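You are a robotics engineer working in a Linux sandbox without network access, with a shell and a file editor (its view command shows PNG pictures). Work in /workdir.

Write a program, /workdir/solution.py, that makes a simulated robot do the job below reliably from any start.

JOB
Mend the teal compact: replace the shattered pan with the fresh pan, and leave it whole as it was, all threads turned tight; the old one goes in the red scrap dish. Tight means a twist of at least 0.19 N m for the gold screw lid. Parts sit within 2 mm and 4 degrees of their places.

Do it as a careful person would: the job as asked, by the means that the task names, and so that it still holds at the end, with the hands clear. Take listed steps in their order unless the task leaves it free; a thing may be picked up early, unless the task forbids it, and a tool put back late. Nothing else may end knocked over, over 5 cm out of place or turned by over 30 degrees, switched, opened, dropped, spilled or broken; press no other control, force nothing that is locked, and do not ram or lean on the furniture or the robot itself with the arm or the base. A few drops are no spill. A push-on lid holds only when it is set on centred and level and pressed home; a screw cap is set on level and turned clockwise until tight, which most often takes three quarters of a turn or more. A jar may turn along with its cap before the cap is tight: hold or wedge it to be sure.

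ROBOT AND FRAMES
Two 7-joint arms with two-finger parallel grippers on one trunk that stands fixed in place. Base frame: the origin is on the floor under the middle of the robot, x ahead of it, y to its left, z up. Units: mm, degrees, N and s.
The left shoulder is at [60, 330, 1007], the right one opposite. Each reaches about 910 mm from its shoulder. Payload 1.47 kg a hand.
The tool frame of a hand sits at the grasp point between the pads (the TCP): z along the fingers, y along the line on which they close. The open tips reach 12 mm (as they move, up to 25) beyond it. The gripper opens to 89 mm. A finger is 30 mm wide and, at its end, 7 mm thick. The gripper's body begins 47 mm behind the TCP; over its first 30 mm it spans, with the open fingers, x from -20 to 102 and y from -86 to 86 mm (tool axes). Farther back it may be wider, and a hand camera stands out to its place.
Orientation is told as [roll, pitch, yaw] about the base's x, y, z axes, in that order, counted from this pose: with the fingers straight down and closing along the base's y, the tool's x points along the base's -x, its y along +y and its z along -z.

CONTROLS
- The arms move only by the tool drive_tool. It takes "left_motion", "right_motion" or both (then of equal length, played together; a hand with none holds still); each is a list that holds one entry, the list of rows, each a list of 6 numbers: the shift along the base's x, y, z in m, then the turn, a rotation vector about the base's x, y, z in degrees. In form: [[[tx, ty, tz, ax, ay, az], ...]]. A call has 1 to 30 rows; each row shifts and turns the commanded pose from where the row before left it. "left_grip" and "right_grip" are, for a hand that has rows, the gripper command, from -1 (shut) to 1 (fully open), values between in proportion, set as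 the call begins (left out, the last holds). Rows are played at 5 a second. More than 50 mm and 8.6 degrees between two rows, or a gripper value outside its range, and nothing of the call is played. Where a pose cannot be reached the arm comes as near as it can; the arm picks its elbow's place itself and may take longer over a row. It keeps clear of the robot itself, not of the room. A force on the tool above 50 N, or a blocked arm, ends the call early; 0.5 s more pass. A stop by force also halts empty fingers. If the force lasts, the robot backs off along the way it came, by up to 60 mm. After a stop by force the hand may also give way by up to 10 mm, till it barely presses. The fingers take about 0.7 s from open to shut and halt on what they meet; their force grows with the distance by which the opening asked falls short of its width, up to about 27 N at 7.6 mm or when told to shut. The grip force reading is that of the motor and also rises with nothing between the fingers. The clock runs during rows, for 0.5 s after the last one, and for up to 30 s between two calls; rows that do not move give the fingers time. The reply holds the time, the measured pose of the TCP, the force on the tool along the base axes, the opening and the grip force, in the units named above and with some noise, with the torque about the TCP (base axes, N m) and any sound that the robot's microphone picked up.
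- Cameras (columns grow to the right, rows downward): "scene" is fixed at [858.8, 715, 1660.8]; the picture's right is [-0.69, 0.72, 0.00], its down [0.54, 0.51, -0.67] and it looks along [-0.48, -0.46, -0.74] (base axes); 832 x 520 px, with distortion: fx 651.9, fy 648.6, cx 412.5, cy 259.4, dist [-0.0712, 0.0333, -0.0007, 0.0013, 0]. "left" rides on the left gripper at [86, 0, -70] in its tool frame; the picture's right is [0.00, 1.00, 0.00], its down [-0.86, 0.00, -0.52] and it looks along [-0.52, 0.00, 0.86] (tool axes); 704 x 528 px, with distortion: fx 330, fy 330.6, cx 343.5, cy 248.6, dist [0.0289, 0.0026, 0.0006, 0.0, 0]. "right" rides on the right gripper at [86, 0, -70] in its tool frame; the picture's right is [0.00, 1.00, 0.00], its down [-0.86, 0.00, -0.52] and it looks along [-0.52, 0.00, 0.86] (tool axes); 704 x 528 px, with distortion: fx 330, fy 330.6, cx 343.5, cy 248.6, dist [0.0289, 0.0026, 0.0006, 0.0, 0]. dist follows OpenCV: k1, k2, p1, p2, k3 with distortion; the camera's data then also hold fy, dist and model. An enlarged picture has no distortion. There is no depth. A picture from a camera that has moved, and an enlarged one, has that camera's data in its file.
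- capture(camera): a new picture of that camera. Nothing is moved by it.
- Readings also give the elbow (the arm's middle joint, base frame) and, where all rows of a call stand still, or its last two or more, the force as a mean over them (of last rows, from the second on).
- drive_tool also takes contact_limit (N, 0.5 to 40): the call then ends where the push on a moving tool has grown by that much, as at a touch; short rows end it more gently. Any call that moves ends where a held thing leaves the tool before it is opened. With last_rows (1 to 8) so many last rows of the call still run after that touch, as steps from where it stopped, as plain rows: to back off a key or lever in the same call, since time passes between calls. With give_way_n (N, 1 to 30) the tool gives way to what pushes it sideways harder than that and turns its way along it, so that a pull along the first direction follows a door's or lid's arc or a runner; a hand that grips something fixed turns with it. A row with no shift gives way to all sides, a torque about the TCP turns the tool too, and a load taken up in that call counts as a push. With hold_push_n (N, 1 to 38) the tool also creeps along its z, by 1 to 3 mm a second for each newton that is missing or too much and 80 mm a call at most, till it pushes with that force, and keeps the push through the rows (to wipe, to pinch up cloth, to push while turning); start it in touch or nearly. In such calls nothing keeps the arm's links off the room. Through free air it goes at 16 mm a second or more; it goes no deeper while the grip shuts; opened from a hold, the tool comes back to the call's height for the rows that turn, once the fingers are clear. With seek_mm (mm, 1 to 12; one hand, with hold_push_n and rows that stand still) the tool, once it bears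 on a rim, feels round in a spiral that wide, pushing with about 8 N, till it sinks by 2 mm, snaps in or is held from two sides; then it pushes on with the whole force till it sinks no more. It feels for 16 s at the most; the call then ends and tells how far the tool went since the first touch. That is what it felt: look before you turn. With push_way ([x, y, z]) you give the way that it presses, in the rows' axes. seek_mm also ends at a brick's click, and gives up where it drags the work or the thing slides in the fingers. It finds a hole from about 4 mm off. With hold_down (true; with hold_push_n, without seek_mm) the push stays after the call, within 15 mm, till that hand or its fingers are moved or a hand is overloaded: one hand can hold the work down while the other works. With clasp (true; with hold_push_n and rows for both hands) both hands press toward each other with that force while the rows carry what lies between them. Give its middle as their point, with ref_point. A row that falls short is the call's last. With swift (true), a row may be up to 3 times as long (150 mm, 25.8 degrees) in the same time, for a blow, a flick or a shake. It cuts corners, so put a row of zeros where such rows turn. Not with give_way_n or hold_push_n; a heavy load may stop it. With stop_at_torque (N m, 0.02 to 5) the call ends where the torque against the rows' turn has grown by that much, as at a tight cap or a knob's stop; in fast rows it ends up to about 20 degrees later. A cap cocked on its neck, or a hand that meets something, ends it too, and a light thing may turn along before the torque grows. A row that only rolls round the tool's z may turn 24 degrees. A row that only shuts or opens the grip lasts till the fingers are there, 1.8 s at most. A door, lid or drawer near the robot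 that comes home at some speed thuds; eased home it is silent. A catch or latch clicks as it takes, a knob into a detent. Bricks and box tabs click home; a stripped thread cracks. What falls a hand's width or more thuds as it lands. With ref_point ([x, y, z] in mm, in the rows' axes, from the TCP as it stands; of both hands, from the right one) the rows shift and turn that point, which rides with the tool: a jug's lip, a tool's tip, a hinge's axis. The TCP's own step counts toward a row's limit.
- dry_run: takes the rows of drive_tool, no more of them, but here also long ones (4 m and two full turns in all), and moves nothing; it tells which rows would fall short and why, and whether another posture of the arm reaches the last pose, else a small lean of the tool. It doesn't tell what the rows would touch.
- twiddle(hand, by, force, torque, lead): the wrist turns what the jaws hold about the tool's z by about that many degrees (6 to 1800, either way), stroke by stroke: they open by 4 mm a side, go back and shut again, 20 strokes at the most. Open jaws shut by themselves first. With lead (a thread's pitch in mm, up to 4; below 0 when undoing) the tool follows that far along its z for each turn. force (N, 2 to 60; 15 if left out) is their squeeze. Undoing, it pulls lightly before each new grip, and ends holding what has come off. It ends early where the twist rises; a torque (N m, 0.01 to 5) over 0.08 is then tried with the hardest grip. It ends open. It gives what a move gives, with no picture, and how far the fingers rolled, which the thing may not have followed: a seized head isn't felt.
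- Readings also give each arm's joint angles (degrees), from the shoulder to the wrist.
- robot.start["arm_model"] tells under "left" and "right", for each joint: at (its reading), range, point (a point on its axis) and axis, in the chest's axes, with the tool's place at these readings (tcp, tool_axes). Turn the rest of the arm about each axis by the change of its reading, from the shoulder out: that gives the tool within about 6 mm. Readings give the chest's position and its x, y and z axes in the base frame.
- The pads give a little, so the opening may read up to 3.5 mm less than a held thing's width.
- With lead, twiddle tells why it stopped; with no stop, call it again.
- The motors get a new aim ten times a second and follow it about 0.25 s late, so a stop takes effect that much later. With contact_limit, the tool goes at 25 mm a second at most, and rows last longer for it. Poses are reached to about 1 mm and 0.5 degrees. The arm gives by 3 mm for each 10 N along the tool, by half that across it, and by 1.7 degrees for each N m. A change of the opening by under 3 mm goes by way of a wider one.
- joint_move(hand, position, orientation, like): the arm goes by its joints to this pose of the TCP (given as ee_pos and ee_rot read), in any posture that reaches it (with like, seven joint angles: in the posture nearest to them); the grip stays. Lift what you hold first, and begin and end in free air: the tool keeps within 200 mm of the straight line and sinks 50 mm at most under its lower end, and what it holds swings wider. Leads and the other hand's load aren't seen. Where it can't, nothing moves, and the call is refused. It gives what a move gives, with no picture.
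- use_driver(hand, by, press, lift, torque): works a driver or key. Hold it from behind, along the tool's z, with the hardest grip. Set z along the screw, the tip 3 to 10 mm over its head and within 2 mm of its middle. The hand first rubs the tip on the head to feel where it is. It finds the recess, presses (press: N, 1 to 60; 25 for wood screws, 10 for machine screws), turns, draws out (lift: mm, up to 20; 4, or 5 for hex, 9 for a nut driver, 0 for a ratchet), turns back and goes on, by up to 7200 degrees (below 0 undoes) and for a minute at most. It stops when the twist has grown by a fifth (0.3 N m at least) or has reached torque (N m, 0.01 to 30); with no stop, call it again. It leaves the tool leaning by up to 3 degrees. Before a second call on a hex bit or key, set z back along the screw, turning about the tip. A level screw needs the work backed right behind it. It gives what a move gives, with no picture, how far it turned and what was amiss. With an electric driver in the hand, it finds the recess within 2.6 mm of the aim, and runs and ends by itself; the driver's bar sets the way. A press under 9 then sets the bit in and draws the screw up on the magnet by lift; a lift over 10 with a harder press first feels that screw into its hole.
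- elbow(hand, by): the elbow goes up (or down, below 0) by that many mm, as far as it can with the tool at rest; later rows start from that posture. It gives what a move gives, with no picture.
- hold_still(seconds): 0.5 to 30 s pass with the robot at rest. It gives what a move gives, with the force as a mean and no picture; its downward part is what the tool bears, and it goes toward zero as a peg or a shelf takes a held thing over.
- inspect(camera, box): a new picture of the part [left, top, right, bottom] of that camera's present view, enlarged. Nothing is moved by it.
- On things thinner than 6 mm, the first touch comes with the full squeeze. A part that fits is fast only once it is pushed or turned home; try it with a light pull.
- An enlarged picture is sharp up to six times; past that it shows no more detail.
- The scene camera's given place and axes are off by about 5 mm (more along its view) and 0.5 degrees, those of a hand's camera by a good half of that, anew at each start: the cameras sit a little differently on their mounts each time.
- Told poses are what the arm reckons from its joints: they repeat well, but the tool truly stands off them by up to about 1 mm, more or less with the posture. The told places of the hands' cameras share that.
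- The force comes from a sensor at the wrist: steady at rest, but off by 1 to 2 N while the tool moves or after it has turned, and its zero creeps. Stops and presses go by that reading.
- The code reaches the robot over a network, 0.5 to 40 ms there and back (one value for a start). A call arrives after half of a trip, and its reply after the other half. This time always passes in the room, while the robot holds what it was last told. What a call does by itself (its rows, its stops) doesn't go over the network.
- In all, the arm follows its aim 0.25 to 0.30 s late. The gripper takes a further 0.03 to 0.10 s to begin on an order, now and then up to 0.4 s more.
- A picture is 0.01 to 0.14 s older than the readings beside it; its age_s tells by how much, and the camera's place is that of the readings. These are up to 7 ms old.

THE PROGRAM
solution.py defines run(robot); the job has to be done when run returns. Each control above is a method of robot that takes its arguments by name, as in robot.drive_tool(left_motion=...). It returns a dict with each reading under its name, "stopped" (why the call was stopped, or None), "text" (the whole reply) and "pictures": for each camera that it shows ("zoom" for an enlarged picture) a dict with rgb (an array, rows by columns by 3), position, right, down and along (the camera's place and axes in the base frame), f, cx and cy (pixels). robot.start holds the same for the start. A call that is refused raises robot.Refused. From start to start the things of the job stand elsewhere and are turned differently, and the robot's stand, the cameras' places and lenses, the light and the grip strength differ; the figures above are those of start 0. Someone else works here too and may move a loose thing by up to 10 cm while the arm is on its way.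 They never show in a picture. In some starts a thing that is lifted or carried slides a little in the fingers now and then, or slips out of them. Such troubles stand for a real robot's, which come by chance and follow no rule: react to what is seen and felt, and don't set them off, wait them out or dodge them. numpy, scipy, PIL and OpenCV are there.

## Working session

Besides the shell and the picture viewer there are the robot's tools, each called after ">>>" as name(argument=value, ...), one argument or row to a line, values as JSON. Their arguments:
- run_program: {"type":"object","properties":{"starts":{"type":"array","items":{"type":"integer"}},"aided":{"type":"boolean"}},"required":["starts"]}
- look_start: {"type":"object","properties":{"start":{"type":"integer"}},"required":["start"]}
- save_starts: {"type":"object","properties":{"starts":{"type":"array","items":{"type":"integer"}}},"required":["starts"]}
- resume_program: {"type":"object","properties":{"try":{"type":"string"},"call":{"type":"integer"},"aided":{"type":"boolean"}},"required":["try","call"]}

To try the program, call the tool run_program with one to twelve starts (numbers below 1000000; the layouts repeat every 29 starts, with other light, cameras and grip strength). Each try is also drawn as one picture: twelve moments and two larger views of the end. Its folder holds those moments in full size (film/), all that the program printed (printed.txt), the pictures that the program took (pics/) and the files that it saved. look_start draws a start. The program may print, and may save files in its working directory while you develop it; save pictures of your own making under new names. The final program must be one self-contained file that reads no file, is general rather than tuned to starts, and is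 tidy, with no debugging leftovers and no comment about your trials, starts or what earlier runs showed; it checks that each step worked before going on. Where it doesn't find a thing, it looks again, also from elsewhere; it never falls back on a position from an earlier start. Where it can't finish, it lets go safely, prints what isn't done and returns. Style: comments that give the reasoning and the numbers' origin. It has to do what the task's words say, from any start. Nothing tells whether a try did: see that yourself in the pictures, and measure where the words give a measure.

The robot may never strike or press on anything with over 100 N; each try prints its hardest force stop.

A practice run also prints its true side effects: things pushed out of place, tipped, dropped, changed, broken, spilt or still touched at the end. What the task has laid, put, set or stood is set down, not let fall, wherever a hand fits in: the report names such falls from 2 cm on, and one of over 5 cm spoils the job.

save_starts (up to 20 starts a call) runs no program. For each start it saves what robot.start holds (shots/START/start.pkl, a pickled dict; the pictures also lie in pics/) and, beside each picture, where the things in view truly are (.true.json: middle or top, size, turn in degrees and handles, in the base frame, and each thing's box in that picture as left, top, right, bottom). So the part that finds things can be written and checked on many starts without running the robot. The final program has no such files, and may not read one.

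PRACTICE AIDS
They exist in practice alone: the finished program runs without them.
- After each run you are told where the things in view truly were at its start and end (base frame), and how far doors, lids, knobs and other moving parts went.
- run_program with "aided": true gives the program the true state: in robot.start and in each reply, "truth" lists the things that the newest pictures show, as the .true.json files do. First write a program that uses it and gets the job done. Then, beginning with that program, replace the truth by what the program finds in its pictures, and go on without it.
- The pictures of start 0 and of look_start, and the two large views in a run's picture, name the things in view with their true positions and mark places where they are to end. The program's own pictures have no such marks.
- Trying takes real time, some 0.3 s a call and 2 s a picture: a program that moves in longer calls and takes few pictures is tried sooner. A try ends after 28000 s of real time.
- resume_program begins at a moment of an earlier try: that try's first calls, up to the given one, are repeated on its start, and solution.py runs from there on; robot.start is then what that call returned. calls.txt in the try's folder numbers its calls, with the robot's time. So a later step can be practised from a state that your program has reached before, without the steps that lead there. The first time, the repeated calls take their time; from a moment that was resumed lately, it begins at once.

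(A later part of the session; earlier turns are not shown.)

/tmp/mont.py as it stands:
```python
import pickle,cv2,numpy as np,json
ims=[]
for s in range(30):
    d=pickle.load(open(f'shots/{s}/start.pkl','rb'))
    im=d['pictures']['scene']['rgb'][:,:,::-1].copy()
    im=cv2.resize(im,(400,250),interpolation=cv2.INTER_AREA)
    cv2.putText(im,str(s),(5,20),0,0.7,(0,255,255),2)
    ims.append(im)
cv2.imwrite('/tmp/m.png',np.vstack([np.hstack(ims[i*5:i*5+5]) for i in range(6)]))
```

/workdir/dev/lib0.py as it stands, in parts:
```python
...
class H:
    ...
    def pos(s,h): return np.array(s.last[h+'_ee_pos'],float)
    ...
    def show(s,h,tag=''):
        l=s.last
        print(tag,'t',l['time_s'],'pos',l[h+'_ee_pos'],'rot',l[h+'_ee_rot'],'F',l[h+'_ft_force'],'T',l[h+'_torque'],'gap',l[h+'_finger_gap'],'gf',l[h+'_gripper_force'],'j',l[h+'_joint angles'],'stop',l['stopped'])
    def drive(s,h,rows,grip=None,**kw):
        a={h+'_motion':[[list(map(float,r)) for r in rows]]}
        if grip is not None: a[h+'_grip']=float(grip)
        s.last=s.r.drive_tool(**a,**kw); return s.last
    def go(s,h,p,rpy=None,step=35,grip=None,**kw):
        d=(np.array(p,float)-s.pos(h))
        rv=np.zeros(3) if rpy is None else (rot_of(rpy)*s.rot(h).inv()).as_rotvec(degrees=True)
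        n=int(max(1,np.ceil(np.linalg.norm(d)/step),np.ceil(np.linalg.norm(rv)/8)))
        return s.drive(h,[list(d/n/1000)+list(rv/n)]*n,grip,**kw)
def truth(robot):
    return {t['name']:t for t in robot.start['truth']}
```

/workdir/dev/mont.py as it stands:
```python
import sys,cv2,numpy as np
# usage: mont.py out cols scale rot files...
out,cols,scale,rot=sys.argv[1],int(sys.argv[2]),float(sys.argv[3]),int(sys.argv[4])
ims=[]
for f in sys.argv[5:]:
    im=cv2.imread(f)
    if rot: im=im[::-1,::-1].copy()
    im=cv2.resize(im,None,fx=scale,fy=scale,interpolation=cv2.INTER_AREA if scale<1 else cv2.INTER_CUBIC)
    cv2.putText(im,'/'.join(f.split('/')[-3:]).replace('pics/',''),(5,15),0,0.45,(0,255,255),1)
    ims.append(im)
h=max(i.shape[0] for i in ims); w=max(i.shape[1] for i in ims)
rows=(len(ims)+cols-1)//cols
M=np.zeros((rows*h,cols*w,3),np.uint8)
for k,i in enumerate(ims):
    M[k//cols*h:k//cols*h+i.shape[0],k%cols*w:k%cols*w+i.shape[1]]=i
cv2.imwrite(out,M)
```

>>> run_program(
  starts=[4],
  aided=true,
)

```text
start 4: the program ran to its end; ended at 48 s after 32 calls; force stops 0; side effects: compact screw lid is still touched; picture: runs/006_start4/film.png
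truly, at the start (base frame, mm): fresh pan middle [628.0, 115.0, 780.0], turned -90.0 degrees; gold screw lid middle [628.0, 0.0, 786.0], turned -90.0 degrees; shattered pan middle [628.0, 0.0, 784.0], turned -90.0 degrees; scrap dish top [616.0, -125.0, 772.0], turned -90.0 degrees; red scrap dish middle [616.0, -125.0, 776.0], turned -90.0 degrees; small work board middle [588.0, 0.0, 767.0], turned -90.0 degrees; teal compact middle [628.0, 0.0, 775.0], turned -90.0 degrees
truly, at the end (base frame, mm): fresh pan middle [628.0, 115.0, 780.0], turned -90.0 degrees; gold screw lid middle [628.0, 1.0, 788.0], turned -167.0 degrees; shattered pan middle [628.0, 1.0, 784.0], turned -90.0 degrees; scrap dish top [616.0, -125.0, 772.0], turned -90.0 degrees; teal compact middle [628.0, 1.0, 775.0], turned -90.0 degrees; small work board middle [588.0, 0.0, 767.0], turned -90.0 degrees; red scrap dish middle [616.0, -125.0, 776.0], turned -90.0 degrees; peach highlighter pan middle [792.0, -46.0, 771.0], turned -87.0 degrees; copper highlighter pan middle [823.0, -44.0, 771.0], turned -87.0 degrees; highlighter palette middle [838.0, -44.0, 770.0], turned -87.0 degrees; ribbed hand towel middle [848.0, 0.0, 763.0], its own corners [[705.0, 173.0, 763.0], [715.0, -176.0, 763.0], [974.0, -188.0, 763.0], [970.0, 183.0, 763.0]], 100% lying open; sticky note middle [816.0, -116.0, 773.0], its own corners [[778.0, -81.0, 774.0], [781.0, -154.0, 772.0], [854.0, -151.0, 772.0], [851.0, -77.0, 774.0]], 100% lying open; lipstick cap middle [835.0, 85.0, 775.0], turned 86.0 degrees; bronze highlighter pan middle [853.0, -42.0, 771.0], turned -87.0 degrees; silicone applicator brush middle [842.0, 119.0, 769.0], turned 0.0 degrees; palette lid middle [841.0, -108.0, 770.0], turned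 to 180.0 degrees (shut 0.0, open 180.0)
truly, parts that move: palette lid turns from 0 (shut) to 180 (open) degrees: 180 at the start, 180 to 180 on the way, 180 at the end
-0.2, -76.0] F [2.2, -1.3, 3.3] T [0.0, 0.04, -0.02] gap 56.5 gf 26.6 j [61.2, 59.3, -50.7, 73.0, 45.6, 67.9, -95.6] stop None
turn t 39.1 pos [628.4, 0.1, 804.8] rot [0.1, -0.1, -55.8] F [0.7, -1.0, 2.9] T [0.01, 0.01, -0.01] gap 56.5 gf 26.0 j [60.0, 58.2, -48.4, 73.1, 43.5, 67.2, -115.0] stop None
turn t 40.8 pos [628.3, 0.2, 804.7] rot [0.1, -0.2, -35.6] F [-0.2, -1.4, 4.5] T [0.04, 0.06, -0.03] gap 56.5 gf 26.7 j [58.1, 56.4, -44.5, 73.5, 39.8, 65.4, -133.7] stop None
turn t 42.6 pos [628.4, 0.3, 804.8] rot [0.1, -0.2, -16.0] F [-0.6, -1.5, 4.7] T [0.02, 0.05, -0.03] gap 56.5 gf 26.7 j [56.9, 55.4, -42.2, 73.6, 37.7, 64.6, -152.5] stop None
turn t 44.3 pos [628.4, 0.5, 805.0] rot [0.1, -0.3, 4.2] F [-0.3, -1.8, 4.7] T [0.0, 0.05, -0.03] gap 56.5 gf 26.7 j [55.6, 54.4, -39.7, 73.9, 35.4, 63.7, -171.7] stop None
turn t 46.1 pos [628.5, 0.7, 805.1] rot [0.0, -0.1, 24.0] F [0.7, -2.1, 3.9] T [-0.04, 0.0, -0.05] gap 56.5 gf 26.4 j [32.4, 47.0, -3.3, 75.2, 2.8, 57.7, -175.4] stop None
turn t 47.8 pos [628.1, 1.1, 805.2] rot [0.0, -0.2, 44.1] F [-0.9, -2.6, 3.9] T [-0.05, 0.01, -0.05] gap 56.5 gf 26.9 j [3.5, 55.4, 42.2, 73.5, -37.6, 64.7, -175.3] stop None
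[{'name': 'gold screw lid', 'centre': [628.0, 1.0, 788.0], 'size': [57.0, 57.0, 14.0], 'yaw': -167.0, 'tilt': 0, 'foot_top_z': [781.0, 795.0]}, {'name': 'teal compact', 'centre': [628.0, 1.0, 775.0], 'size': [64.0, 64.0, 14.0], 'yaw': -90.0, 'tilt': 0, 'foot_top_z': [768.0, 782.0]}, {'name': 'palette lid', 'centre': [841.0, -108.0, 770.0], 'handles': [[843.0, -141.0, 770.0]], 'moves': 'turns', 'axis': [1.0, 0.05, 0.0], 'pivot': [839.0, -76.0, 773.0], 'now': 180.0, 'shut_open': [0.0, 180.0]}]
time_s: 47.8
left_ee_pos: [427.8, 176.9, 1054.8]
left_ee_rot: [0.0, 0.0, 0.0]
left_ft_force: [-0.2, 0.2, 0.2]
left_mean force: [-0.08, 0.18, 0.21]
left_torque: [-0.04, -0.04, 0.01]
left_finger_gap: 88.8
left_gripper_force: 0.1
left_joint angles: [73.1, -22.4, -42.1, 118.3, -15.0, 79.1, -143.8]
left_elbow: [72.0, 412.0, 1293.0]
right_ee_pos: [628.1, 1.1, 805.2]
right_ee_rot: [0.0, -0.2, 44.1]
right_ft_force: [-0.9, -2.6, 3.9]
right_mean force: [-0.77, -2.64, 4.0]
right_torque: [-0.05, 0.01, -0.05]
right_finger_gap: 56.5
right_gripper_force: 26.9
right_joint angles: [3.5, 55.4, 42.2, 73.5, -37.6, 64.7, -175.3]
right_elbow: [321.0, -279.0, 1140.7]
right joints allow a turn about the tool's z of: [360.0, 0.0]
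chest position: [-0.1, 0.0, 1006.9]
chest axes: [[1.0, 0.0, 0.0001], [0.0, 1.0, 0.0001], [-0.0001, -0.0001, 1.0]]
```

```bash
cd /workdir; cat $(ls -d runs/* | tail -1)/printed.txt | head -32
```

```text
 t 3.6 pos [627.5, -0.2, 859.9] rot [-0.1, -0.3, -120.2] F [0.2, -0.5, 0.5] T [0.06, 0.02, 0.03] gap 70.8 gf 0.0 j [62.8, 58.0, -57.6, 69.5, 47.4, 76.4, -51.5] stop None
 t 7.2 pos [627.7, -0.2, 859.6] rot [0.2, 0.1, 120.3] F [0.3, -0.2, 0.4] T [0.03, 0.04, 0.03] gap 70.8 gf 0.1 j [66.6, 65.2, -70.1, 68.7, 59.3, 82.3, 64.2] stop None
 t 8.6 pos [627.9, -0.3, 802.2] rot [-0.2, 0.2, 119.7] F [0.3, -0.7, 0.3] T [0.09, 0.02, 0.01] gap 70.8 gf 0.0 j [67.5, 69.7, -68.4, 71.9, 63.3, 76.9, 63.0] stop None
 t 9.4 pos [627.3, 1.4, 803.1] rot [0.0, 0.0, 120.3] F [0.1, 0.0, 0.0] T [0.01, 0.01, 0.02] gap 70.8 gf 0.1 j [67.2, 69.6, -68.1, 71.2, 63.1, 77.4, 62.7] stop None
grip t 11.4 pos [627.9, 0.5, 803.6] rot [0.1, 0.0, 120.2] F [0.4, -0.3, 0.2] T [0.05, 0.06, 0.04] gap 56.5 gf 26.8 j [67.2, 69.6, -68.2, 71.3, 63.0, 77.5, 62.8] stop None
turn t 12.5 pos [627.8, 0.5, 803.6] rot [0.1, 0.0, 121.4] F [0.2, -0.1, 0.2] T [0.03, 0.04, -0.26] gap 56.5 gf 26.6 j [67.1, 69.5, -68.0, 71.2, 62.8, 77.4, 61.6] stop None
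turn t 13.7 pos [627.7, 0.7, 803.6] rot [0.2, 0.0, 123.5] F [-0.1, 0.1, 0.3] T [0.02, 0.05, -0.31] gap 56.5 gf 26.9 j [67.0, 69.3, -67.7, 71.2, 62.5, 77.3, 59.6] stop None
turn t 14.8 pos [627.7, 0.7, 803.6] rot [0.2, 0.0, 125.7] F [0.2, 0.1, 0.2] T [0.02, 0.03, -0.3] gap 56.5 gf 26.5 j [66.9, 69.1, -67.4, 71.2, 62.2, 77.1, 57.4] stop None
turn t 16.0 pos [627.6, 0.7, 803.6] rot [0.2, 0.0, 127.8] F [0.3, 0.0, 0.2] T [0.03, 0.0, -0.28] gap 56.5 gf 26.7 j [66.9, 68.9, -67.1, 71.2, 61.9, 76.9, 55.5] stop None
turn t 17.1 pos [627.6, 0.7, 803.6] rot [0.2, 0.0, 129.5] F [0.2, 0.0, 0.4] T [0.04, 0.0, -0.28] gap 56.5 gf 26.8 j [66.8, 68.8, -66.9, 71.3, 61.7, 76.8, 53.8] stop None
turn t 18.3 pos [627.6, 0.7, 803.6] rot [0.2, 0.0, 131.8] F [0.2, 0.0, 0.4] T [0.06, 0.01, -0.24] gap 56.5 gf 26.5 j [66.7, 68.6, -66.6, 71.3, 61.3, 76.6, 51.6] stop None
turn t 19.4 pos [627.7, 0.7, 803.6] rot [0.3, 0.0, 133.5] F [-2.2, -1.5, 0.9] T [0.04, 0.02, -0.24] gap 56.5 gf 26.8 j [66.5, 68.5, -66.3, 71.1, 61.0, 76.6, 50.0] stop None
turn t 20.6 pos [627.7, 0.7, 803.7] rot [0.3, -0.1, 135.7] F [-2.2, -2.3, 0.6] T [0.05, 0.06, -0.21] gap 56.5 gf 26.2 j [66.8, 69.3, -67.5, 70.9, 62.3, 77.4, 47.5] stop None
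turn t 21.7 pos [627.7, 0.7, 803.7] rot [0.3, -0.1, 138.0] F [-0.3, -0.5, 0.3] T [0.02, 0.0, -0.18] gap 56.5 gf 26.7 j [66.8, 69.0, -67.2, 71.0, 61.9, 77.2, 45.3] stop None
turn t 22.8 pos [627.7, 0.7, 803.7] rot [0.2, -0.1, 139.7] F [0.1, -0.5, 0.3] T [0.06, 0.0, -0.14] gap 56.5 gf 26.5 j [66.7, 68.9, -66.9, 71.1, 61.7, 77.0, 43.6] stop None
turn t 24.0 pos [627.7, 0.7, 803.7] rot [0.3, -0.1, 141.7] F [-0.3, -0.5, 0.4] T [0.07, -0.02, -0.13] gap 56.5 gf 26.8 j [66.6, 68.7, -66.7, 71.1, 61.4, 76.8, 41.7] stop None
turn t 25.1 pos [627.6, 0.6, 803.7] rot [0.3, -0.1, 143.9] F [-0.1, -0.4, 0.4] T [0.05, 0.01, -0.09] gap 56.5 gf 26.6 j [66.6, 68.5, -66.4, 71.1, 61.1, 76.7, 39.6] stop None
turn t 26.9 pos [627.7, 0.6, 803.9] rot [0.2, -0.2, 163.9] F [-2.4, -2.2, 1.5] T [0.02, 0.05, -0.02] gap 56.5 gf 26.1 j [65.6, 66.7, -63.5, 71.2, 58.2, 75.2, 20.4] stop None
turn t 28.6 pos [627.7, 0.5, 804.0] rot [0.2, -0.2, -176.1] F [-2.8, -2.3, 2.5] T [0.02, 0.01, -0.01] gap 56.5 gf 26.4 j [65.4, 66.0, -62.3, 71.5, 57.1, 74.3, 0.8] stop None
turn t 30.4 pos [627.9, 0.5, 804.1] rot [0.2, -0.2, -156.0] F [-3.2, -2.5, 2.6] T [0.06, 0.05, -0.01] gap 56.5 gf 26.7 j [64.8, 65.1, -60.8, 71.5, 55.4, 73.5, -18.9] stop None
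turn t 32.1 pos [628.2, 0.2, 804.3] rot [0.2, -0.3, -135.8] F [-3.3, -2.6, 3.2] T [0.06, 0.03, -0.02] gap 56.5 gf 27.2 j [63.6, 63.2, -57.5, 71.8, 52.2, 71.8, -38.0] stop None
turn t 33.9 pos [628.4, 0.1, 804.4] rot [0.1, -0.2, -115.9] F [-2.0, -2.4, 3.4] T [0.03, 0.02, -0.01] gap 56.5 gf 26.4 j [63.1, 62.3, -56.0, 72.1, 50.8, 70.9, -57.5] stop None
turn t 35.6 pos [628.3, 0.0, 804.5] rot [0.2, -0.1, -95.9] F [1.6, -1.3, 3.1] T [0.05, 0.01, -0.01] gap 56.5 gf 26.9 j [62.7, 61.2, -54.3, 72.7, 49.1, 69.7, -77.0] stop None
turn t 37.3 pos [628.3, 0.1, 804.7] rot [0.2, -0.2, -76.0] F [2.2, -1.3, 3.3] T [0.0, 0.04, -0.02] gap 56.5 gf 26.6 j [61.2, 59.3, -50.7, 73.0, 45.6, 67.9, -95.6] stop None
turn t 39.1 pos [628.4, 0.1, 804.8] rot [0.1, -0.1, -55.8] F [0.7, -1.0, 2.9] T [0.01, 0.01, -0.01] gap 56.5 gf 26.0 j [60.0, 58.2, -48.4, 73.1, 43.5, 67.2, -115.0] stop None
turn t 40.8 pos [628.3, 0.2, 804.7] rot [0.1, -0.2, -35.6] F [-0.2, -1.4, 4.5] T [0.04, 0.06, -0.03] gap 56.5 gf 26.7 j [58.1, 56.4, -44.5, 73.5, 39.8, 65.4, -133.7] stop None
turn t 42.6 pos [628.4, 0.3, 804.8] rot [0.1, -0.2, -16.0] F [-0.6, -1.5, 4.7] T [0.02, 0.05, -0.03] gap 56.5 gf 26.7 j [56.9, 55.4, -42.2, 73.6, 37.7, 64.6, -152.5] stop None
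turn t 44.3 pos [628.4, 0.5, 805.0] rot [0.1, -0.3, 4.2] F [-0.3, -1.8, 4.7] T [0.0, 0.05, -0.03] gap 56.5 gf 26.7 j [55.6, 54.4, -39.7, 73.9, 35.4, 63.7, -171.7] stop None
turn t 46.1 pos [628.5, 0.7, 805.1] rot [0.0, -0.1, 24.0] F [0.7, -2.1, 3.9] T [-0.04, 0.0, -0.05] gap 56.5 gf 26.4 j [32.4, 47.0, -3.3, 75.2, 2.8, 57.7, -175.4] stop None
turn t 47.8 pos [628.1, 1.1, 805.2] rot [0.0, -0.2, 44.1] F [-0.9, -2.6, 3.9] T [-0.05, 0.01, -0.05] gap 56.5 gf 26.9 j [3.5, 55.4, 42.2, 73.5, -37.6, 64.7, -175.3] stop None
[{'name': 'gold screw lid', 'centre': [628.0, 1.0, 788.0], 'size': [57.0, 57.0, 14.0], 'yaw': -167.0, 'tilt': 0, 'foot_top_z': [781.0, 795.0]}, {'name': 'teal compact', 'centre': [628.0, 1.0, 775.0], 'size': [64.0, 64.0, 14.0], 'yaw': -90.0, 'tilt': 0, 'foot_top_z': [768.0, 782.0]}, {'name': 'palette lid', 'centre': [841.0, -108.0, 770.0], 'handles': [[843.0, -141.0, 770.0]], 'moves': 'turns', 'axis': [1.0, 0.05, 0.0], 'pivot': [839.0, -76.0, 773.0], 'now': 180.0, 'shut_open': [0.0, 180.0]}]
time_s: 47.8
```

```bash
cd /workdir; cat dev/lib0.py > solution.py; cat >> solution.py <<'E'
def tr(r,*names):
    for t in r['truth']:
        if t['name'] in names: print('   ',t)
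def run(robot):
    h=H(robot)
    a='right'
    for i in range(6):
        h.drive(a,[[0,0,0.001,0,0,0]]*1+[[0]*6]*2); h.show(a,'lift')
    r=robot.capture(camera=a); tr(r,'gold screw lid','teal compact','shattered pan')
    r=robot.inspect(camera=a,box=[200,230,500,450])
E
```

```text
(no output)
```

>>> resume_program(
  try="runs/006_start4",
  call=28,
  aided=true,
)

```text
start 4: the program ran to its end; ended at 51 s after 8 calls; force stops 0; side effects: compact screw lid is still touched; picture: runs/007_start4/film.png
truly, at the start (base frame, mm): fresh pan middle [628.0, 115.0, 780.0], turned -90.0 degrees; gold screw lid middle [628.0, 0.0, 786.0], turned -90.0 degrees; shattered pan middle [628.0, 0.0, 784.0], turned -90.0 degrees; scrap dish top [616.0, -125.0, 772.0], turned -90.0 degrees; red scrap dish middle [616.0, -125.0, 776.0], turned -90.0 degrees; small work board middle [588.0, 0.0, 767.0], turned -90.0 degrees; teal compact middle [628.0, 0.0, 775.0], turned -90.0 degrees
truly, at the end (base frame, mm): fresh pan middle [628.0, 115.0, 780.0], turned -90.0 degrees; gold screw lid middle [628.0, 1.0, 792.0], turned 153.0 degrees; shattered pan middle [628.0, 1.0, 788.0], turned -90.0 degrees; scrap dish top [616.0, -125.0, 772.0], turned -90.0 degrees; teal compact middle [628.0, 1.0, 779.0], turned -90.0 degrees; small work board middle [588.0, 0.0, 767.0], turned -90.0 degrees; red scrap dish middle [616.0, -125.0, 776.0], turned -90.0 degrees; peach highlighter pan middle [792.0, -46.0, 771.0], turned -87.0 degrees; copper highlighter pan middle [823.0, -44.0, 771.0], turned -87.0 degrees; highlighter palette middle [838.0, -44.0, 770.0], turned -87.0 degrees; ribbed hand towel middle [848.0, 0.0, 763.0], its own corners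 [[705.0, 173.0, 763.0], [715.0, -176.0, 763.0], [974.0, -188.0, 763.0], [970.0, 183.0, 763.0]], 100% lying open; sticky note middle [816.0, -116.0, 773.0], its own corners [[778.0, -81.0, 774.0], [781.0, -154.0, 772.0], [854.0, -151.0, 772.0], [851.0, -77.0, 774.0]], 100% lying open; lipstick cap middle [835.0, 85.0, 775.0], turned 86.0 degrees; bronze highlighter pan middle [853.0, -42.0, 771.0], turned -87.0 degrees; silicone applicator brush middle [842.0, 119.0, 769.0], turned 0.0 degrees; palette lid middle [841.0, -108.0, 770.0], turned to 180.0 degrees (shut 0.0, open 180.0)
truly, parts that move: palette lid turns from 0 (shut) to 180 (open) degrees: 180 at the start, 180 to 180 on the way, 180 at the end
lift t 45.5 pos [628.3, 0.6, 805.0] rot [0.1, -0.3, 4.2] F [0.5, -1.4, 3.3] T [-0.01, 0.03, -0.04] gap 56.5 gf 26.9 j [55.7, 54.3, -39.7, 73.9, 35.4, 63.7, -171.7] stop None
lift t 46.6 pos [628.2, 0.6, 805.0] rot [0.1, -0.3, 4.1] F [0.8, -0.8, 0.9] T [0.02, 0.0, -0.02] gap 56.5 gf 26.5 j [55.7, 54.3, -39.7, 74.0, 35.4, 63.6, -171.6] stop None
lift t 47.8 pos [628.0, 0.7, 805.4] rot [0.1, -0.3, 4.1] F [0.6, -0.2, -1.1] T [-0.02, -0.03, -0.02] gap 56.5 gf 26.1 j [55.8, 54.2, -39.8, 74.1, 35.3, 63.6, -171.5] stop None
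lift t 48.9 pos [628.3, 0.7, 807.0] rot [0.1, -0.3, 4.1] F [0.2, -0.2, -0.8] T [0.0, 0.01, 0.0] gap 56.5 gf 26.1 j [55.7, 54.1, -39.8, 74.0, 35.2, 63.8, -171.5] stop None
lift t 50.0 pos [628.2, 0.6, 807.6] rot [0.1, -0.3, 4.1] F [0.1, -0.1, -0.6] T [-0.01, 0.01, 0.0] gap 56.5 gf 26.5 j [55.7, 54.1, -39.8, 74.0, 35.2, 63.9, -171.5] stop None
lift t 51.2 pos [628.2, 1.0, 809.4] rot [0.1, -0.3, 4.1] F [-0.1, 0.1, -0.6] T [-0.01, -0.01, 0.01] gap 56.5 gf 26.3 j [55.7, 53.9, -39.8, 73.9, 35.1, 64.0, -171.4] stop None
    {'name': 'gold screw lid', 'centre': [628.0, 1.0, 792.0], 'size': [57.0, 57.0, 14.0], 'yaw': 153.0, 'tilt': 0, 'foot_top_z': [785.0, 799.0]}
    {'name': 'shattered pan', 'centre': [628.0, 1.0, 788.0], 'size': [44.0, 44.0, 10.0], 'yaw': -90.0, 'tilt': 0, 'foot_top_z': [783.0, 793.0]}
    {'name': 'teal compact', 'centre': [628.0, 1.0, 779.0], 'size': [64.0, 64.0, 14.0], 'yaw': -90.0, 'tilt': 0, 'foot_top_z': [772.0, 786.0]}
```

```bash
cd /workdir; cat dev/lib0.py > solution.py; cat >> solution.py <<'E'
def tr(r,*names):
    for t in r['truth']:
        if t['name'] in names: print('   ',t)
def run(robot):
    h=H(robot); T=truth(robot)
    c=np.array(T['teal compact']['centre']); f=np.array(T['fresh pan']['centre'])
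    a='right'
    h.go(a,[c[0],c[1],860],[0,0,-120],grip=0.6); h.show(a)
    h.go(a,[c[0],c[1],860],[0,0,-240],grip=0.6); h.show(a)
    h.go(a,[c[0],c[1],815],[0,0,-240],step=15); h.show(a)
    for d in [(0,0,0),(.3,0,0),(.3,0,0),(.3,0,0),(-.3,0,0),(-.3,0,0),(-.3,0,0),(0,.3,0),(0,.3,0),(0,-.3,0),(0,-.3,0),(0,0,0),(0,0,-1),(0,0,-1),(0,0,1),(0,0,1)]:
        h.drive(a,[[d[0]/1000,d[1]/1000,d[2]/1000,0,0,0]]); print(d,h.pos(a),h.last[a+'_ee_rot'])
    h.go(a,[c[0],c[1],803],[0,0,-240],step=15); h.show(a)
    ang=0
    for k in range(3):
        h.drive(a,[[0]*6]*5,grip=-1); h.show(a,'grip')
        if k: h.drive(a,[[0,0,-0.001,0,0,0]]+[[0]*6]*2); h.show(a,'press')
        for i in range(9):
            h.drive(a,[[0,0,0,0,0,5]]*4+[[0]*6]*3); ang+=20
            F=h.last[a+'_mean force']
            print(ang,h.pos(a),F,h.last[a+'_torque'],[l for l in h.last['text'].split('\n') if 'sound' in l or 'hear' in l])
        r=robot.capture(camera=a); tr(r,'gold screw lid','teal compact')
        if k<2:
            h.drive(a,[[0]*6]*3,grip=0.6); h.show(a,'open')
            h.drive(a,[[0,0,0.0001,0,0,-20]]*9); h.show(a,'back')
    h.drive(a,[[0,0,0.005,0,0,0]]*5+[[0]*6]*3); h.show(a,'lift')
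    r=robot.capture(camera=a); tr(r,'gold screw lid','teal compact')
    r=robot.inspect(camera=a,box=[200,230,500,450])
E
```

```text
(no output)
```

>>> run_program(
  starts=[4],
  aided=true,
)

```text
start 4: the program ran to its end; ended at 92 s after 62 calls; force stops 0; side effects: compact screw lid is still touched; picture: runs/008_start4/film.png
truly, at the start (base frame, mm): fresh pan middle [628.0, 115.0, 780.0], turned -90.0 degrees; gold screw lid middle [628.0, 0.0, 786.0], turned -90.0 degrees; shattered pan middle [628.0, 0.0, 784.0], turned -90.0 degrees; scrap dish top [616.0, -125.0, 772.0], turned -90.0 degrees; red scrap dish middle [616.0, -125.0, 776.0], turned -90.0 degrees; small work board middle [588.0, 0.0, 767.0], turned -90.0 degrees; teal compact middle [628.0, 0.0, 775.0], turned -90.0 degrees
truly, at the end (base frame, mm): fresh pan middle [628.0, 115.0, 780.0], turned -90.0 degrees; gold screw lid middle [627.0, 1.0, 813.0], turned 88.0 degrees; shattered pan middle [628.0, 0.0, 784.0], turned -90.0 degrees; scrap dish top [616.0, -125.0, 772.0], turned -90.0 degrees; teal compact middle [628.0, 0.0, 775.0], turned -90.0 degrees; small work board middle [588.0, 0.0, 767.0], turned -90.0 degrees; red scrap dish middle [616.0, -125.0, 776.0], turned -90.0 degrees; peach highlighter pan middle [792.0, -46.0, 771.0], turned -87.0 degrees; copper highlighter pan middle [823.0, -44.0, 771.0], turned -87.0 degrees; highlighter palette middle [838.0, -44.0, 770.0], turned -87.0 degrees; sticky note middle [816.0, -116.0, 773.0], its own corners [[778.0, -81.0, 774.0], [781.0, -154.0, 772.0], [854.0, -151.0, 772.0], [851.0, -77.0, 774.0]], 100% lying open; ribbed hand towel middle [848.0, 0.0, 763.0], its own corners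 [[705.0, 173.0, 763.0], [715.0, -176.0, 763.0], [974.0, -188.0, 763.0], [970.0, 183.0, 763.0]], 100% lying open; lipstick cap middle [835.0, 85.0, 775.0], turned 86.0 degrees; bronze highlighter pan middle [853.0, -42.0, 771.0], turned -87.0 degrees; silicone applicator brush middle [842.0, 119.0, 769.0], turned 0.0 degrees; palette lid middle [841.0, -108.0, 770.0], turned to 180.0 degrees (shut 0.0, open 180.0)
truly, parts that move: palette lid turns from 0 (shut) to 180 (open) degrees: 180 at the start, 180 to 180 on the way, 180 at the end
69] [0.06, 0.14, -0.01] []
360 [ 6.280e+02 -2.000e-01  8.056e+02] [1.23, -1.08, 4.42] [0.01, 0.07, -0.02] []
    {'name': 'gold screw lid', 'centre': [628.0, 0.0, 788.0], 'size': [57.0, 57.0, 14.0], 'yaw': -92.0, 'tilt': 0, 'foot_top_z': [781.0, 795.0]}
    {'name': 'teal compact', 'centre': [628.0, 0.0, 775.0], 'size': [64.0, 64.0, 14.0], 'yaw': -89.0, 'tilt': 0, 'foot_top_z': [768.0, 782.0]}
open t 67.3 pos [628.0, -0.2, 805.6] rot [0.0, 0.0, -60.3] F [0.2, -0.2, 0.4] T [0.04, 0.03, 0.01] gap 71.2 gf 0.0 j [59.4, 57.6, -47.3, 73.0, 42.3, 66.9, -110.2] stop None
back t 69.7 pos [628.4, 0.3, 803.6] rot [0.0, 0.0, 119.5] F [0.2, 0.1, 0.4] T [-0.01, 0.03, 0.03] gap 71.2 gf 0.1 j [66.9, 69.3, -67.6, 71.2, 62.5, 77.1, 63.5] stop None
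grip t 71.4 pos [627.6, 0.9, 803.6] rot [0.0, -0.1, 119.5] F [0.6, 0.0, 0.3] T [0.05, 0.06, 0.01] gap 56.5 gf 27.0 j [67.1, 69.1, -67.5, 71.5, 62.5, 77.0, 63.5] stop None
press t 72.6 pos [627.6, 0.9, 803.6] rot [0.0, -0.1, 119.5] F [0.3, -0.3, 2.4] T [0.05, 0.12, 0.01] gap 56.5 gf 26.8 j [67.1, 69.1, -67.5, 71.4, 62.5, 77.0, 63.5] stop None
380 [6.278e+02 5.000e-01 8.036e+02] [0.28, 0.19, 2.82] [0.02, 0.06, 0.03] []
400 [6.278e+02 5.000e-01 8.036e+02] [0.28, -0.17, 3.63] [-0.02, 0.02, 0.03] []
420 [6.277e+02 6.000e-01 8.036e+02] [-0.04, -0.62, 3.11] [0.04, 0.05, 0.03] []
440 [6.277e+02 4.000e-01 8.036e+02] [-0.06, -0.33, 3.0] [0.07, 0.08, 0.02] []
460 [6.277e+02 1.000e-01 8.033e+02] [-0.05, -0.51, 3.35] [0.07, 0.06, 0.03] []
480 [627.9   0.  803.3] [0.0, -0.51, 3.53] [0.06, 0.08, 0.01] []
500 [627.8   0.  803.3] [0.7, -0.47, 3.05] [0.02, 0.07, 0.02] []
520 [ 6.278e+02 -1.000e-01  8.033e+02] [0.12, -0.31, 3.44] [0.03, 0.06, 0.02] []
540 [627.9   0.  803.3] [1.04, -0.18, 2.99] [0.04, 0.08, 0.02] []
    {'name': 'gold screw lid', 'centre': [628.0, 0.0, 788.0], 'size': [57.0, 57.0, 14.0], 'yaw': 88.0, 'tilt': 0, 'foot_top_z': [782.0, 795.0]}
    {'name': 'teal compact', 'centre': [628.0, 0.0, 775.0], 'size': [64.0, 64.0, 14.0], 'yaw': -89.0, 'tilt': 0, 'foot_top_z': [768.0, 782.0]}
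lift t 92.2 pos [627.3, 0.3, 828.0] rot [0.0, 0.0, -60.4] F [0.6, -0.3, 0.0] T [0.05, 0.08, 0.02] gap 56.5 gf 27.0 j [59.8, 56.0, -48.5, 72.5, 41.6, 69.2, -109.6] stop None
    {'name': 'gold screw lid', 'centre': [627.0, 1.0, 813.0], 'size': [57.0, 57.0, 14.0], 'yaw': 88.0, 'tilt': 0, 'foot_top_z': [806.0, 820.0]}
    {'name': 'teal compact', 'centre': [628.0, 0.0, 775.0], 'size': [64.0, 64.0, 14.0], 'yaw': -90.0, 'tilt': 0, 'foot_top_z': [768.0, 782.0]}
```

```bash
cd /workdir; cat $(ls -d runs/* | tail -1)/printed.txt
```

```text
 t 3.8 pos [627.5, 0.1, 859.1] rot [-0.3, 0.0, -120.1] F [0.1, -0.2, 0.3] T [0.03, 0.02, 0.03] gap 70.8 gf 0.0 j [62.8, 57.9, -57.4, 69.8, 47.5, 76.1, -51.8] stop None
 t 7.3 pos [627.4, 0.1, 860.5] rot [0.1, 0.1, 120.2] F [0.1, -0.2, 0.0] T [0.04, 0.01, 0.03] gap 70.8 gf 0.1 j [66.7, 65.1, -70.2, 68.7, 59.3, 82.4, 64.4] stop None
 t 8.7 pos [628.7, -0.2, 814.9] rot [0.2, 0.1, 120.2] F [0.2, 0.0, 0.5] T [0.01, 0.03, 0.03] gap 70.8 gf 0.0 j [67.0, 68.9, -68.9, 70.6, 62.5, 78.7, 63.0] stop None
(0, 0, 0) [ 6.287e+02 -3.000e-01  8.153e+02] [0.1, 0.1, 120.2]
(0.3, 0, 0) [ 6.287e+02 -2.000e-01  8.153e+02] [0.1, 0.1, 120.2]
(0.3, 0, 0) [ 6.287e+02 -2.000e-01  8.153e+02] [0.1, 0.1, 120.2]
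(0.3, 0, 0) [ 6.287e+02 -2.000e-01  8.153e+02] [0.1, 0.1, 120.2]
(-0.3, 0, 0) [ 6.287e+02 -2.000e-01  8.153e+02] [0.1, 0.1, 120.2]
(-0.3, 0, 0) [ 6.287e+02 -2.000e-01  8.153e+02] [0.1, 0.1, 120.2]
(-0.3, 0, 0) [ 6.287e+02 -2.000e-01  8.153e+02] [0.1, 0.1, 120.2]
(0, 0.3, 0) [ 6.287e+02 -2.000e-01  8.153e+02] [0.1, 0.1, 120.2]
(0, 0.3, 0) [6.278e+02 4.000e-01 8.150e+02] [0.1, 0.1, 120.2]
(0, -0.3, 0) [6.279e+02 4.000e-01 8.151e+02] [0.1, 0.1, 120.2]
(0, -0.3, 0) [ 6.287e+02 -2.000e-01  8.150e+02] [0.1, 0.1, 120.2]
(0, 0, 0) [ 6.287e+02 -3.000e-01  8.150e+02] [0.1, 0.1, 120.2]
(0, 0, -1) [ 6.284e+02 -1.000e-01  8.143e+02] [0.1, 0.1, 120.2]
(0, 0, -1) [ 6.286e+02 -1.000e-01  8.130e+02] [0.1, 0.1, 120.2]
(0, 0, 1) [ 6.287e+02 -1.000e-01  8.142e+02] [0.1, 0.1, 120.2]
(0, 0, 1) [ 6.286e+02 -1.000e-01  8.151e+02] [0.1, 0.1, 120.2]
 t 21.3 pos [627.8, -0.3, 803.6] rot [0.1, 0.1, 119.7] F [0.0, -0.1, 0.5] T [0.03, -0.01, 0.03] gap 70.8 gf 0.0 j [67.2, 69.5, -68.1, 71.4, 62.8, 77.3, 63.2] stop None
grip t 23.3 pos [627.7, -0.3, 803.6] rot [0.0, 0.1, 119.7] F [-0.4, -0.3, 3.0] T [0.06, -0.01, 0.03] gap 56.5 gf 26.6 j [67.2, 69.4, -68.1, 71.5, 62.8, 77.3, 63.1] stop None
20 [628.1  -0.  803.6] [0.06, -0.44, 2.98] [0.04, 0.02, -0.18] []
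40 [628.2  -0.  803.7] [-0.55, -0.15, 3.03] [0.06, 0.03, -0.01] []
60 [6.282e+02 1.000e-01 8.039e+02] [0.23, -0.39, 3.33] [0.11, 0.0, -0.02] []
80 [6.282e+02 2.000e-01 8.040e+02] [0.0, -0.57, 3.36] [0.03, 0.06, -0.01] []
100 [6.280e+02 1.000e-01 8.042e+02] [-0.45, -0.7, 3.34] [0.02, 0.03, -0.01] []
120 [6.280e+02 1.000e-01 8.044e+02] [-0.31, -0.75, 3.28] [0.03, 0.02, 0.0] []
140 [6.279e+02 1.000e-01 8.045e+02] [-0.44, -0.62, 3.17] [0.06, 0.05, -0.02] []
160 [6.278e+02 1.000e-01 8.047e+02] [0.1, -0.63, 3.16] [0.06, 0.03, -0.01] []
180 [6.279e+02 3.000e-01 8.047e+02] [-0.56, -0.82, 4.69] [0.01, 0.05, -0.02] []
    {'name': 'gold screw lid', 'centre': [628.0, 0.0, 787.0], 'size': [57.0, 57.0, 14.0], 'yaw': 88.0, 'tilt': 0, 'foot_top_z': [780.0, 794.0]}
    {'name': 'teal compact', 'centre': [628.0, 0.0, 775.0], 'size': [64.0, 64.0, 14.0], 'yaw': -89.0, 'tilt': 0, 'foot_top_z': [768.0, 782.0]}
open t 42.6 pos [627.9, 0.3, 804.7] rot [0.0, -0.1, -60.4] F [0.0, -0.3, 0.2] T [0.05, 0.0, 0.01] gap 71.2 gf 0.1 j [59.8, 57.9, -47.9, 73.1, 43.0, 67.0, -110.2] stop None
back t 44.9 pos [627.6, 0.5, 804.0] rot [0.0, 0.0, 119.4] F [0.2, -0.3, 0.4] T [0.04, 0.04, 0.02] gap 71.5 gf 0.1 j [67.1, 69.4, -67.9, 71.4, 62.8, 77.3, 63.5] stop None
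grip t 46.9 pos [627.7, 0.4, 804.2] rot [0.0, -0.1, 119.6] F [0.0, -0.3, 0.6] T [0.05, 0.02, 0.01] gap 56.5 gf 26.6 j [67.1, 69.3, -67.8, 71.4, 62.7, 77.2, 63.3] stop None
press t 48.0 pos [627.7, 0.5, 804.1] rot [0.0, -0.1, 119.6] F [-0.3, -0.4, 2.6] T [0.04, 0.03, 0.02] gap 56.5 gf 26.7 j [67.1, 69.2, -67.8, 71.4, 62.7, 77.2, 63.3] stop None
200 [6.276e+02 3.000e-01 8.043e+02] [-0.11, -0.8, 3.23] [0.04, 0.03, -0.01] []
220 [6.275e+02 2.000e-01 8.044e+02] [-1.04, -0.78, 4.91] [0.05, 0.06, 0.0] []
240 [6.275e+02 1.000e-01 8.045e+02] [-0.73, -0.78, 4.46] [0.04, 0.05, -0.01] []
260 [627.5   0.  804.8] [-0.51, -0.84, 4.6] [0.03, 0.07, -0.01] []
280 [ 6.276e+02 -1.000e-01  8.049e+02] [-1.15, -1.27, 5.03] [0.05, 0.06, -0.02] []
300 [ 6.277e+02 -2.000e-01  8.050e+02] [-1.1, -1.26, 4.97] [0.03, 0.05, -0.02] []
320 [ 6.279e+02 -2.000e-01  8.052e+02] [-0.82, -1.23, 4.42] [0.0, 0.05, -0.01] []
340 [ 6.278e+02 -2.000e-01  8.055e+02] [0.68, -1.1, 4.69] [0.06, 0.14, -0.01] []
360 [ 6.280e+02 -2.000e-01  8.056e+02] [1.23, -1.08, 4.42] [0.01, 0.07, -0.02] []
    {'name': 'gold screw lid', 'centre': [628.0, 0.0, 788.0], 'size': [57.0, 57.0, 14.0], 'yaw': -92.0, 'tilt': 0, 'foot_top_z': [781.0, 795.0]}
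    {'name': 'teal compact', 'centre': [628.0, 0.0, 775.0], 'size': [64.0, 64.0, 14.0], 'yaw': -89.0, 'tilt': 0, 'foot_top_z': [768.0, 782.0]}
open t 67.3 pos [628.0, -0.2, 805.6] rot [0.0, 0.0, -60.3] F [0.2, -0.2, 0.4] T [0.04, 0.03, 0.01] gap 71.2 gf 0.0 j [59.4, 57.6, -47.3, 73.0, 42.3, 66.9, -110.2] stop None
back t 69.7 pos [628.4, 0.3, 803.6] rot [0.0, 0.0, 119.5] F [0.2, 0.1, 0.4] T [-0.01, 0.03, 0.03] gap 71.2 gf 0.1 j [66.9, 69.3, -67.6, 71.2, 62.5, 77.1, 63.5] stop None
grip t 71.4 pos [627.6, 0.9, 803.6] rot [0.0, -0.1, 119.5] F [0.6, 0.0, 0.3] T [0.05, 0.06, 0.01] gap 56.5 gf 27.0 j [67.1, 69.1, -67.5, 71.5, 62.5, 77.0, 63.5] stop None
press t 72.6 pos [627.6, 0.9, 803.6] rot [0.0, -0.1, 119.5] F [0.3, -0.3, 2.4] T [0.05, 0.12, 0.01] gap 56.5 gf 26.8 j [67.1, 69.1, -67.5, 71.4, 62.5, 77.0, 63.5] stop None
380 [6.278e+02 5.000e-01 8.036e+02] [0.28, 0.19, 2.82] [0.02, 0.06, 0.03] []
400 [6.278e+02 5.000e-01 8.036e+02] [0.28, -0.17, 3.63] [-0.02, 0.02, 0.03] []
420 [6.277e+02 6.000e-01 8.036e+02] [-0.04, -0.62, 3.11] [0.04, 0.05, 0.03] []
440 [6.277e+02 4.000e-01 8.036e+02] [-0.06, -0.33, 3.0] [0.07, 0.08, 0.02] []
460 [6.277e+02 1.000e-01 8.033e+02] [-0.05, -0.51, 3.35] [0.07, 0.06, 0.03] []
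480 [627.9   0.  803.3] [0.0, -0.51, 3.53] [0.06, 0.08, 0.01] []
500 [627.8   0.  803.3] [0.7, -0.47, 3.05] [0.02, 0.07, 0.02] []
520 [ 6.278e+02 -1.000e-01  8.033e+02] [0.12, -0.31, 3.44] [0.03, 0.06, 0.02] []
540 [627.9   0.  803.3] [1.04, -0.18, 2.99] [0.04, 0.08, 0.02] []
    {'name': 'gold screw lid', 'centre': [628.0, 0.0, 788.0], 'size': [57.0, 57.0, 14.0], 'yaw': 88.0, 'tilt': 0, 'foot_top_z': [782.0, 795.0]}
    {'name': 'teal compact', 'centre': [628.0, 0.0, 775.0], 'size': [64.0, 64.0, 14.0], 'yaw': -89.0, 'tilt': 0, 'foot_top_z': [768.0, 782.0]}
lift t 92.2 pos [627.3, 0.3, 828.0] rot [0.0, 0.0, -60.4] F [0.6, -0.3, 0.0] T [0.05, 0.08, 0.02] gap 56.5 gf 27.0 j [59.8, 56.0, -48.5, 72.5, 41.6, 69.2, -109.6] stop None
    {'name': 'gold screw lid', 'centre': [627.0, 1.0, 813.0], 'size': [57.0, 57.0, 14.0], 'yaw': 88.0, 'tilt': 0, 'foot_top_z': [806.0, 820.0]}
    {'name': 'teal compact', 'centre': [628.0, 0.0, 775.0], 'size': [64.0, 64.0, 14.0], 'yaw': -90.0, 'tilt': 0, 'foot_top_z': [768.0, 782.0]}
```

```bash
cd /workdir; P=runs/008_start4/pics; ls $P; python3 dev/mont.py /tmp/m.png 2 1 1 $(ls $P/*right.png | tail -3) $P/*zoom.png
```

```text
000_left.json
000_left.png
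000_right.json
000_right.png
000_scene.json
000_scene.png
038_right.json
038_right.png
056_right.json
056_right.png
074_right.json
074_right.png
076_right.json
076_right.png
077_zoom.json
077_zoom.png
```

View /tmp/m.png

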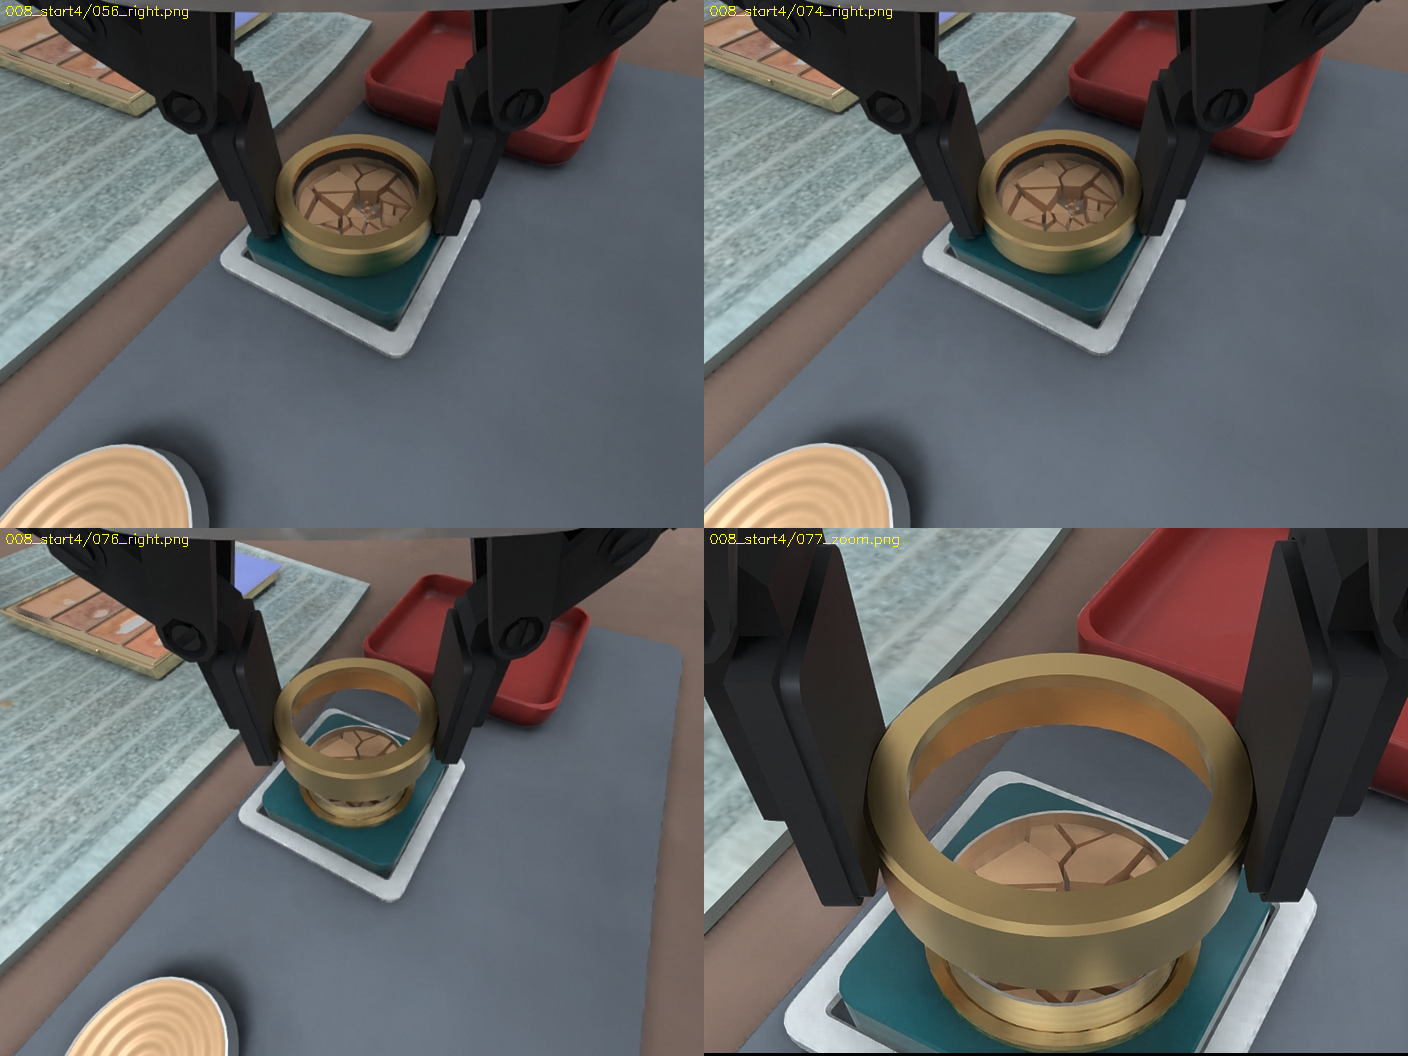

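```bash
cd /workdir; cat dev/lib0.py > solution.py; cat >> solution.py <<'E'
def tr(r,*names):
    for t in r['truth']:
        if t['name'] in names: print('   ',t)
def run(robot):
    h=H(robot); a='right'
    c=np.array([628,0,775.])
    h.go(a,[c[0]-85,c[1],828],[0,0,0]); h.show(a)
    h.go(a,[c[0]-85,c[1],798],[0,0,0]); h.show(a)
    h.drive(a,[[0,0,-0.001,0,0,0]]*12,contact_limit=2); h.show(a,'   touch')
    h.drive(a,[[0]*6]*3,grip=0.6); h.show(a,'open')
    h.go(a,[c[0]-85,c[1],840],[0,0,0]); h.show(a)
    h.go(a,[c[0]-60,c[1],835],[0,-25,0]); h.show(a)
    r=robot.capture(camera=a); tr(r,'gold screw lid','teal compact')
    r=robot.inspect(camera=a,box=[250,210,450,360])
    h.go(a,[c[0],c[1],835],[0,0,0],grip=0.3); h.show(a)
    r=robot.capture(camera=a)
    h.go(a,[c[0],c[1],807],[0,0,0],step=10); h.show(a)
    r=robot.capture(camera=a)
    h.drive(a,[[0]*6]*5,grip=-1); h.show(a,'grip')
    r=robot.capture(camera=a)
    for i in range(5):
        h.drive(a,[[0,0,0.001,0,0,0]]*1+[[0]*6]*2); h.show(a,'lift')
    h.go(a,[c[0],c[1],830],[0,0,0],step=10); h.show(a)
    r=robot.capture(camera=a); tr(r,'shattered pan','teal compact')
    h.go(a,[616,-125,830],[0,0,0]); h.show(a)
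    h.go(a,[616,-125,802],[0,0,0]); h.show(a)
    h.drive(a,[[0,0,-0.001,0,0,0]]*12,contact_limit=2); h.show(a,'   touch')
    h.drive(a,[[0]*6]*3,grip=0.3); h.show(a,'open')
    h.go(a,[616,-125,840],[0,0,0]); h.show(a)
    r=robot.capture(camera=a); tr(r,'shattered pan','teal compact')
    h.go(a,[c[0],c[1],840],[0,0,0],grip=1); h.show(a)
    r=robot.capture(camera=a)
    r=robot.inspect(camera=a,box=[240,200,450,380])
    h.go(a,[c[0]-60,c[1],835],[0,-25,0]); h.show(a)
    r=robot.inspect(camera=a,box=[250,210,450,360])
E
```

```text
(no output)
```

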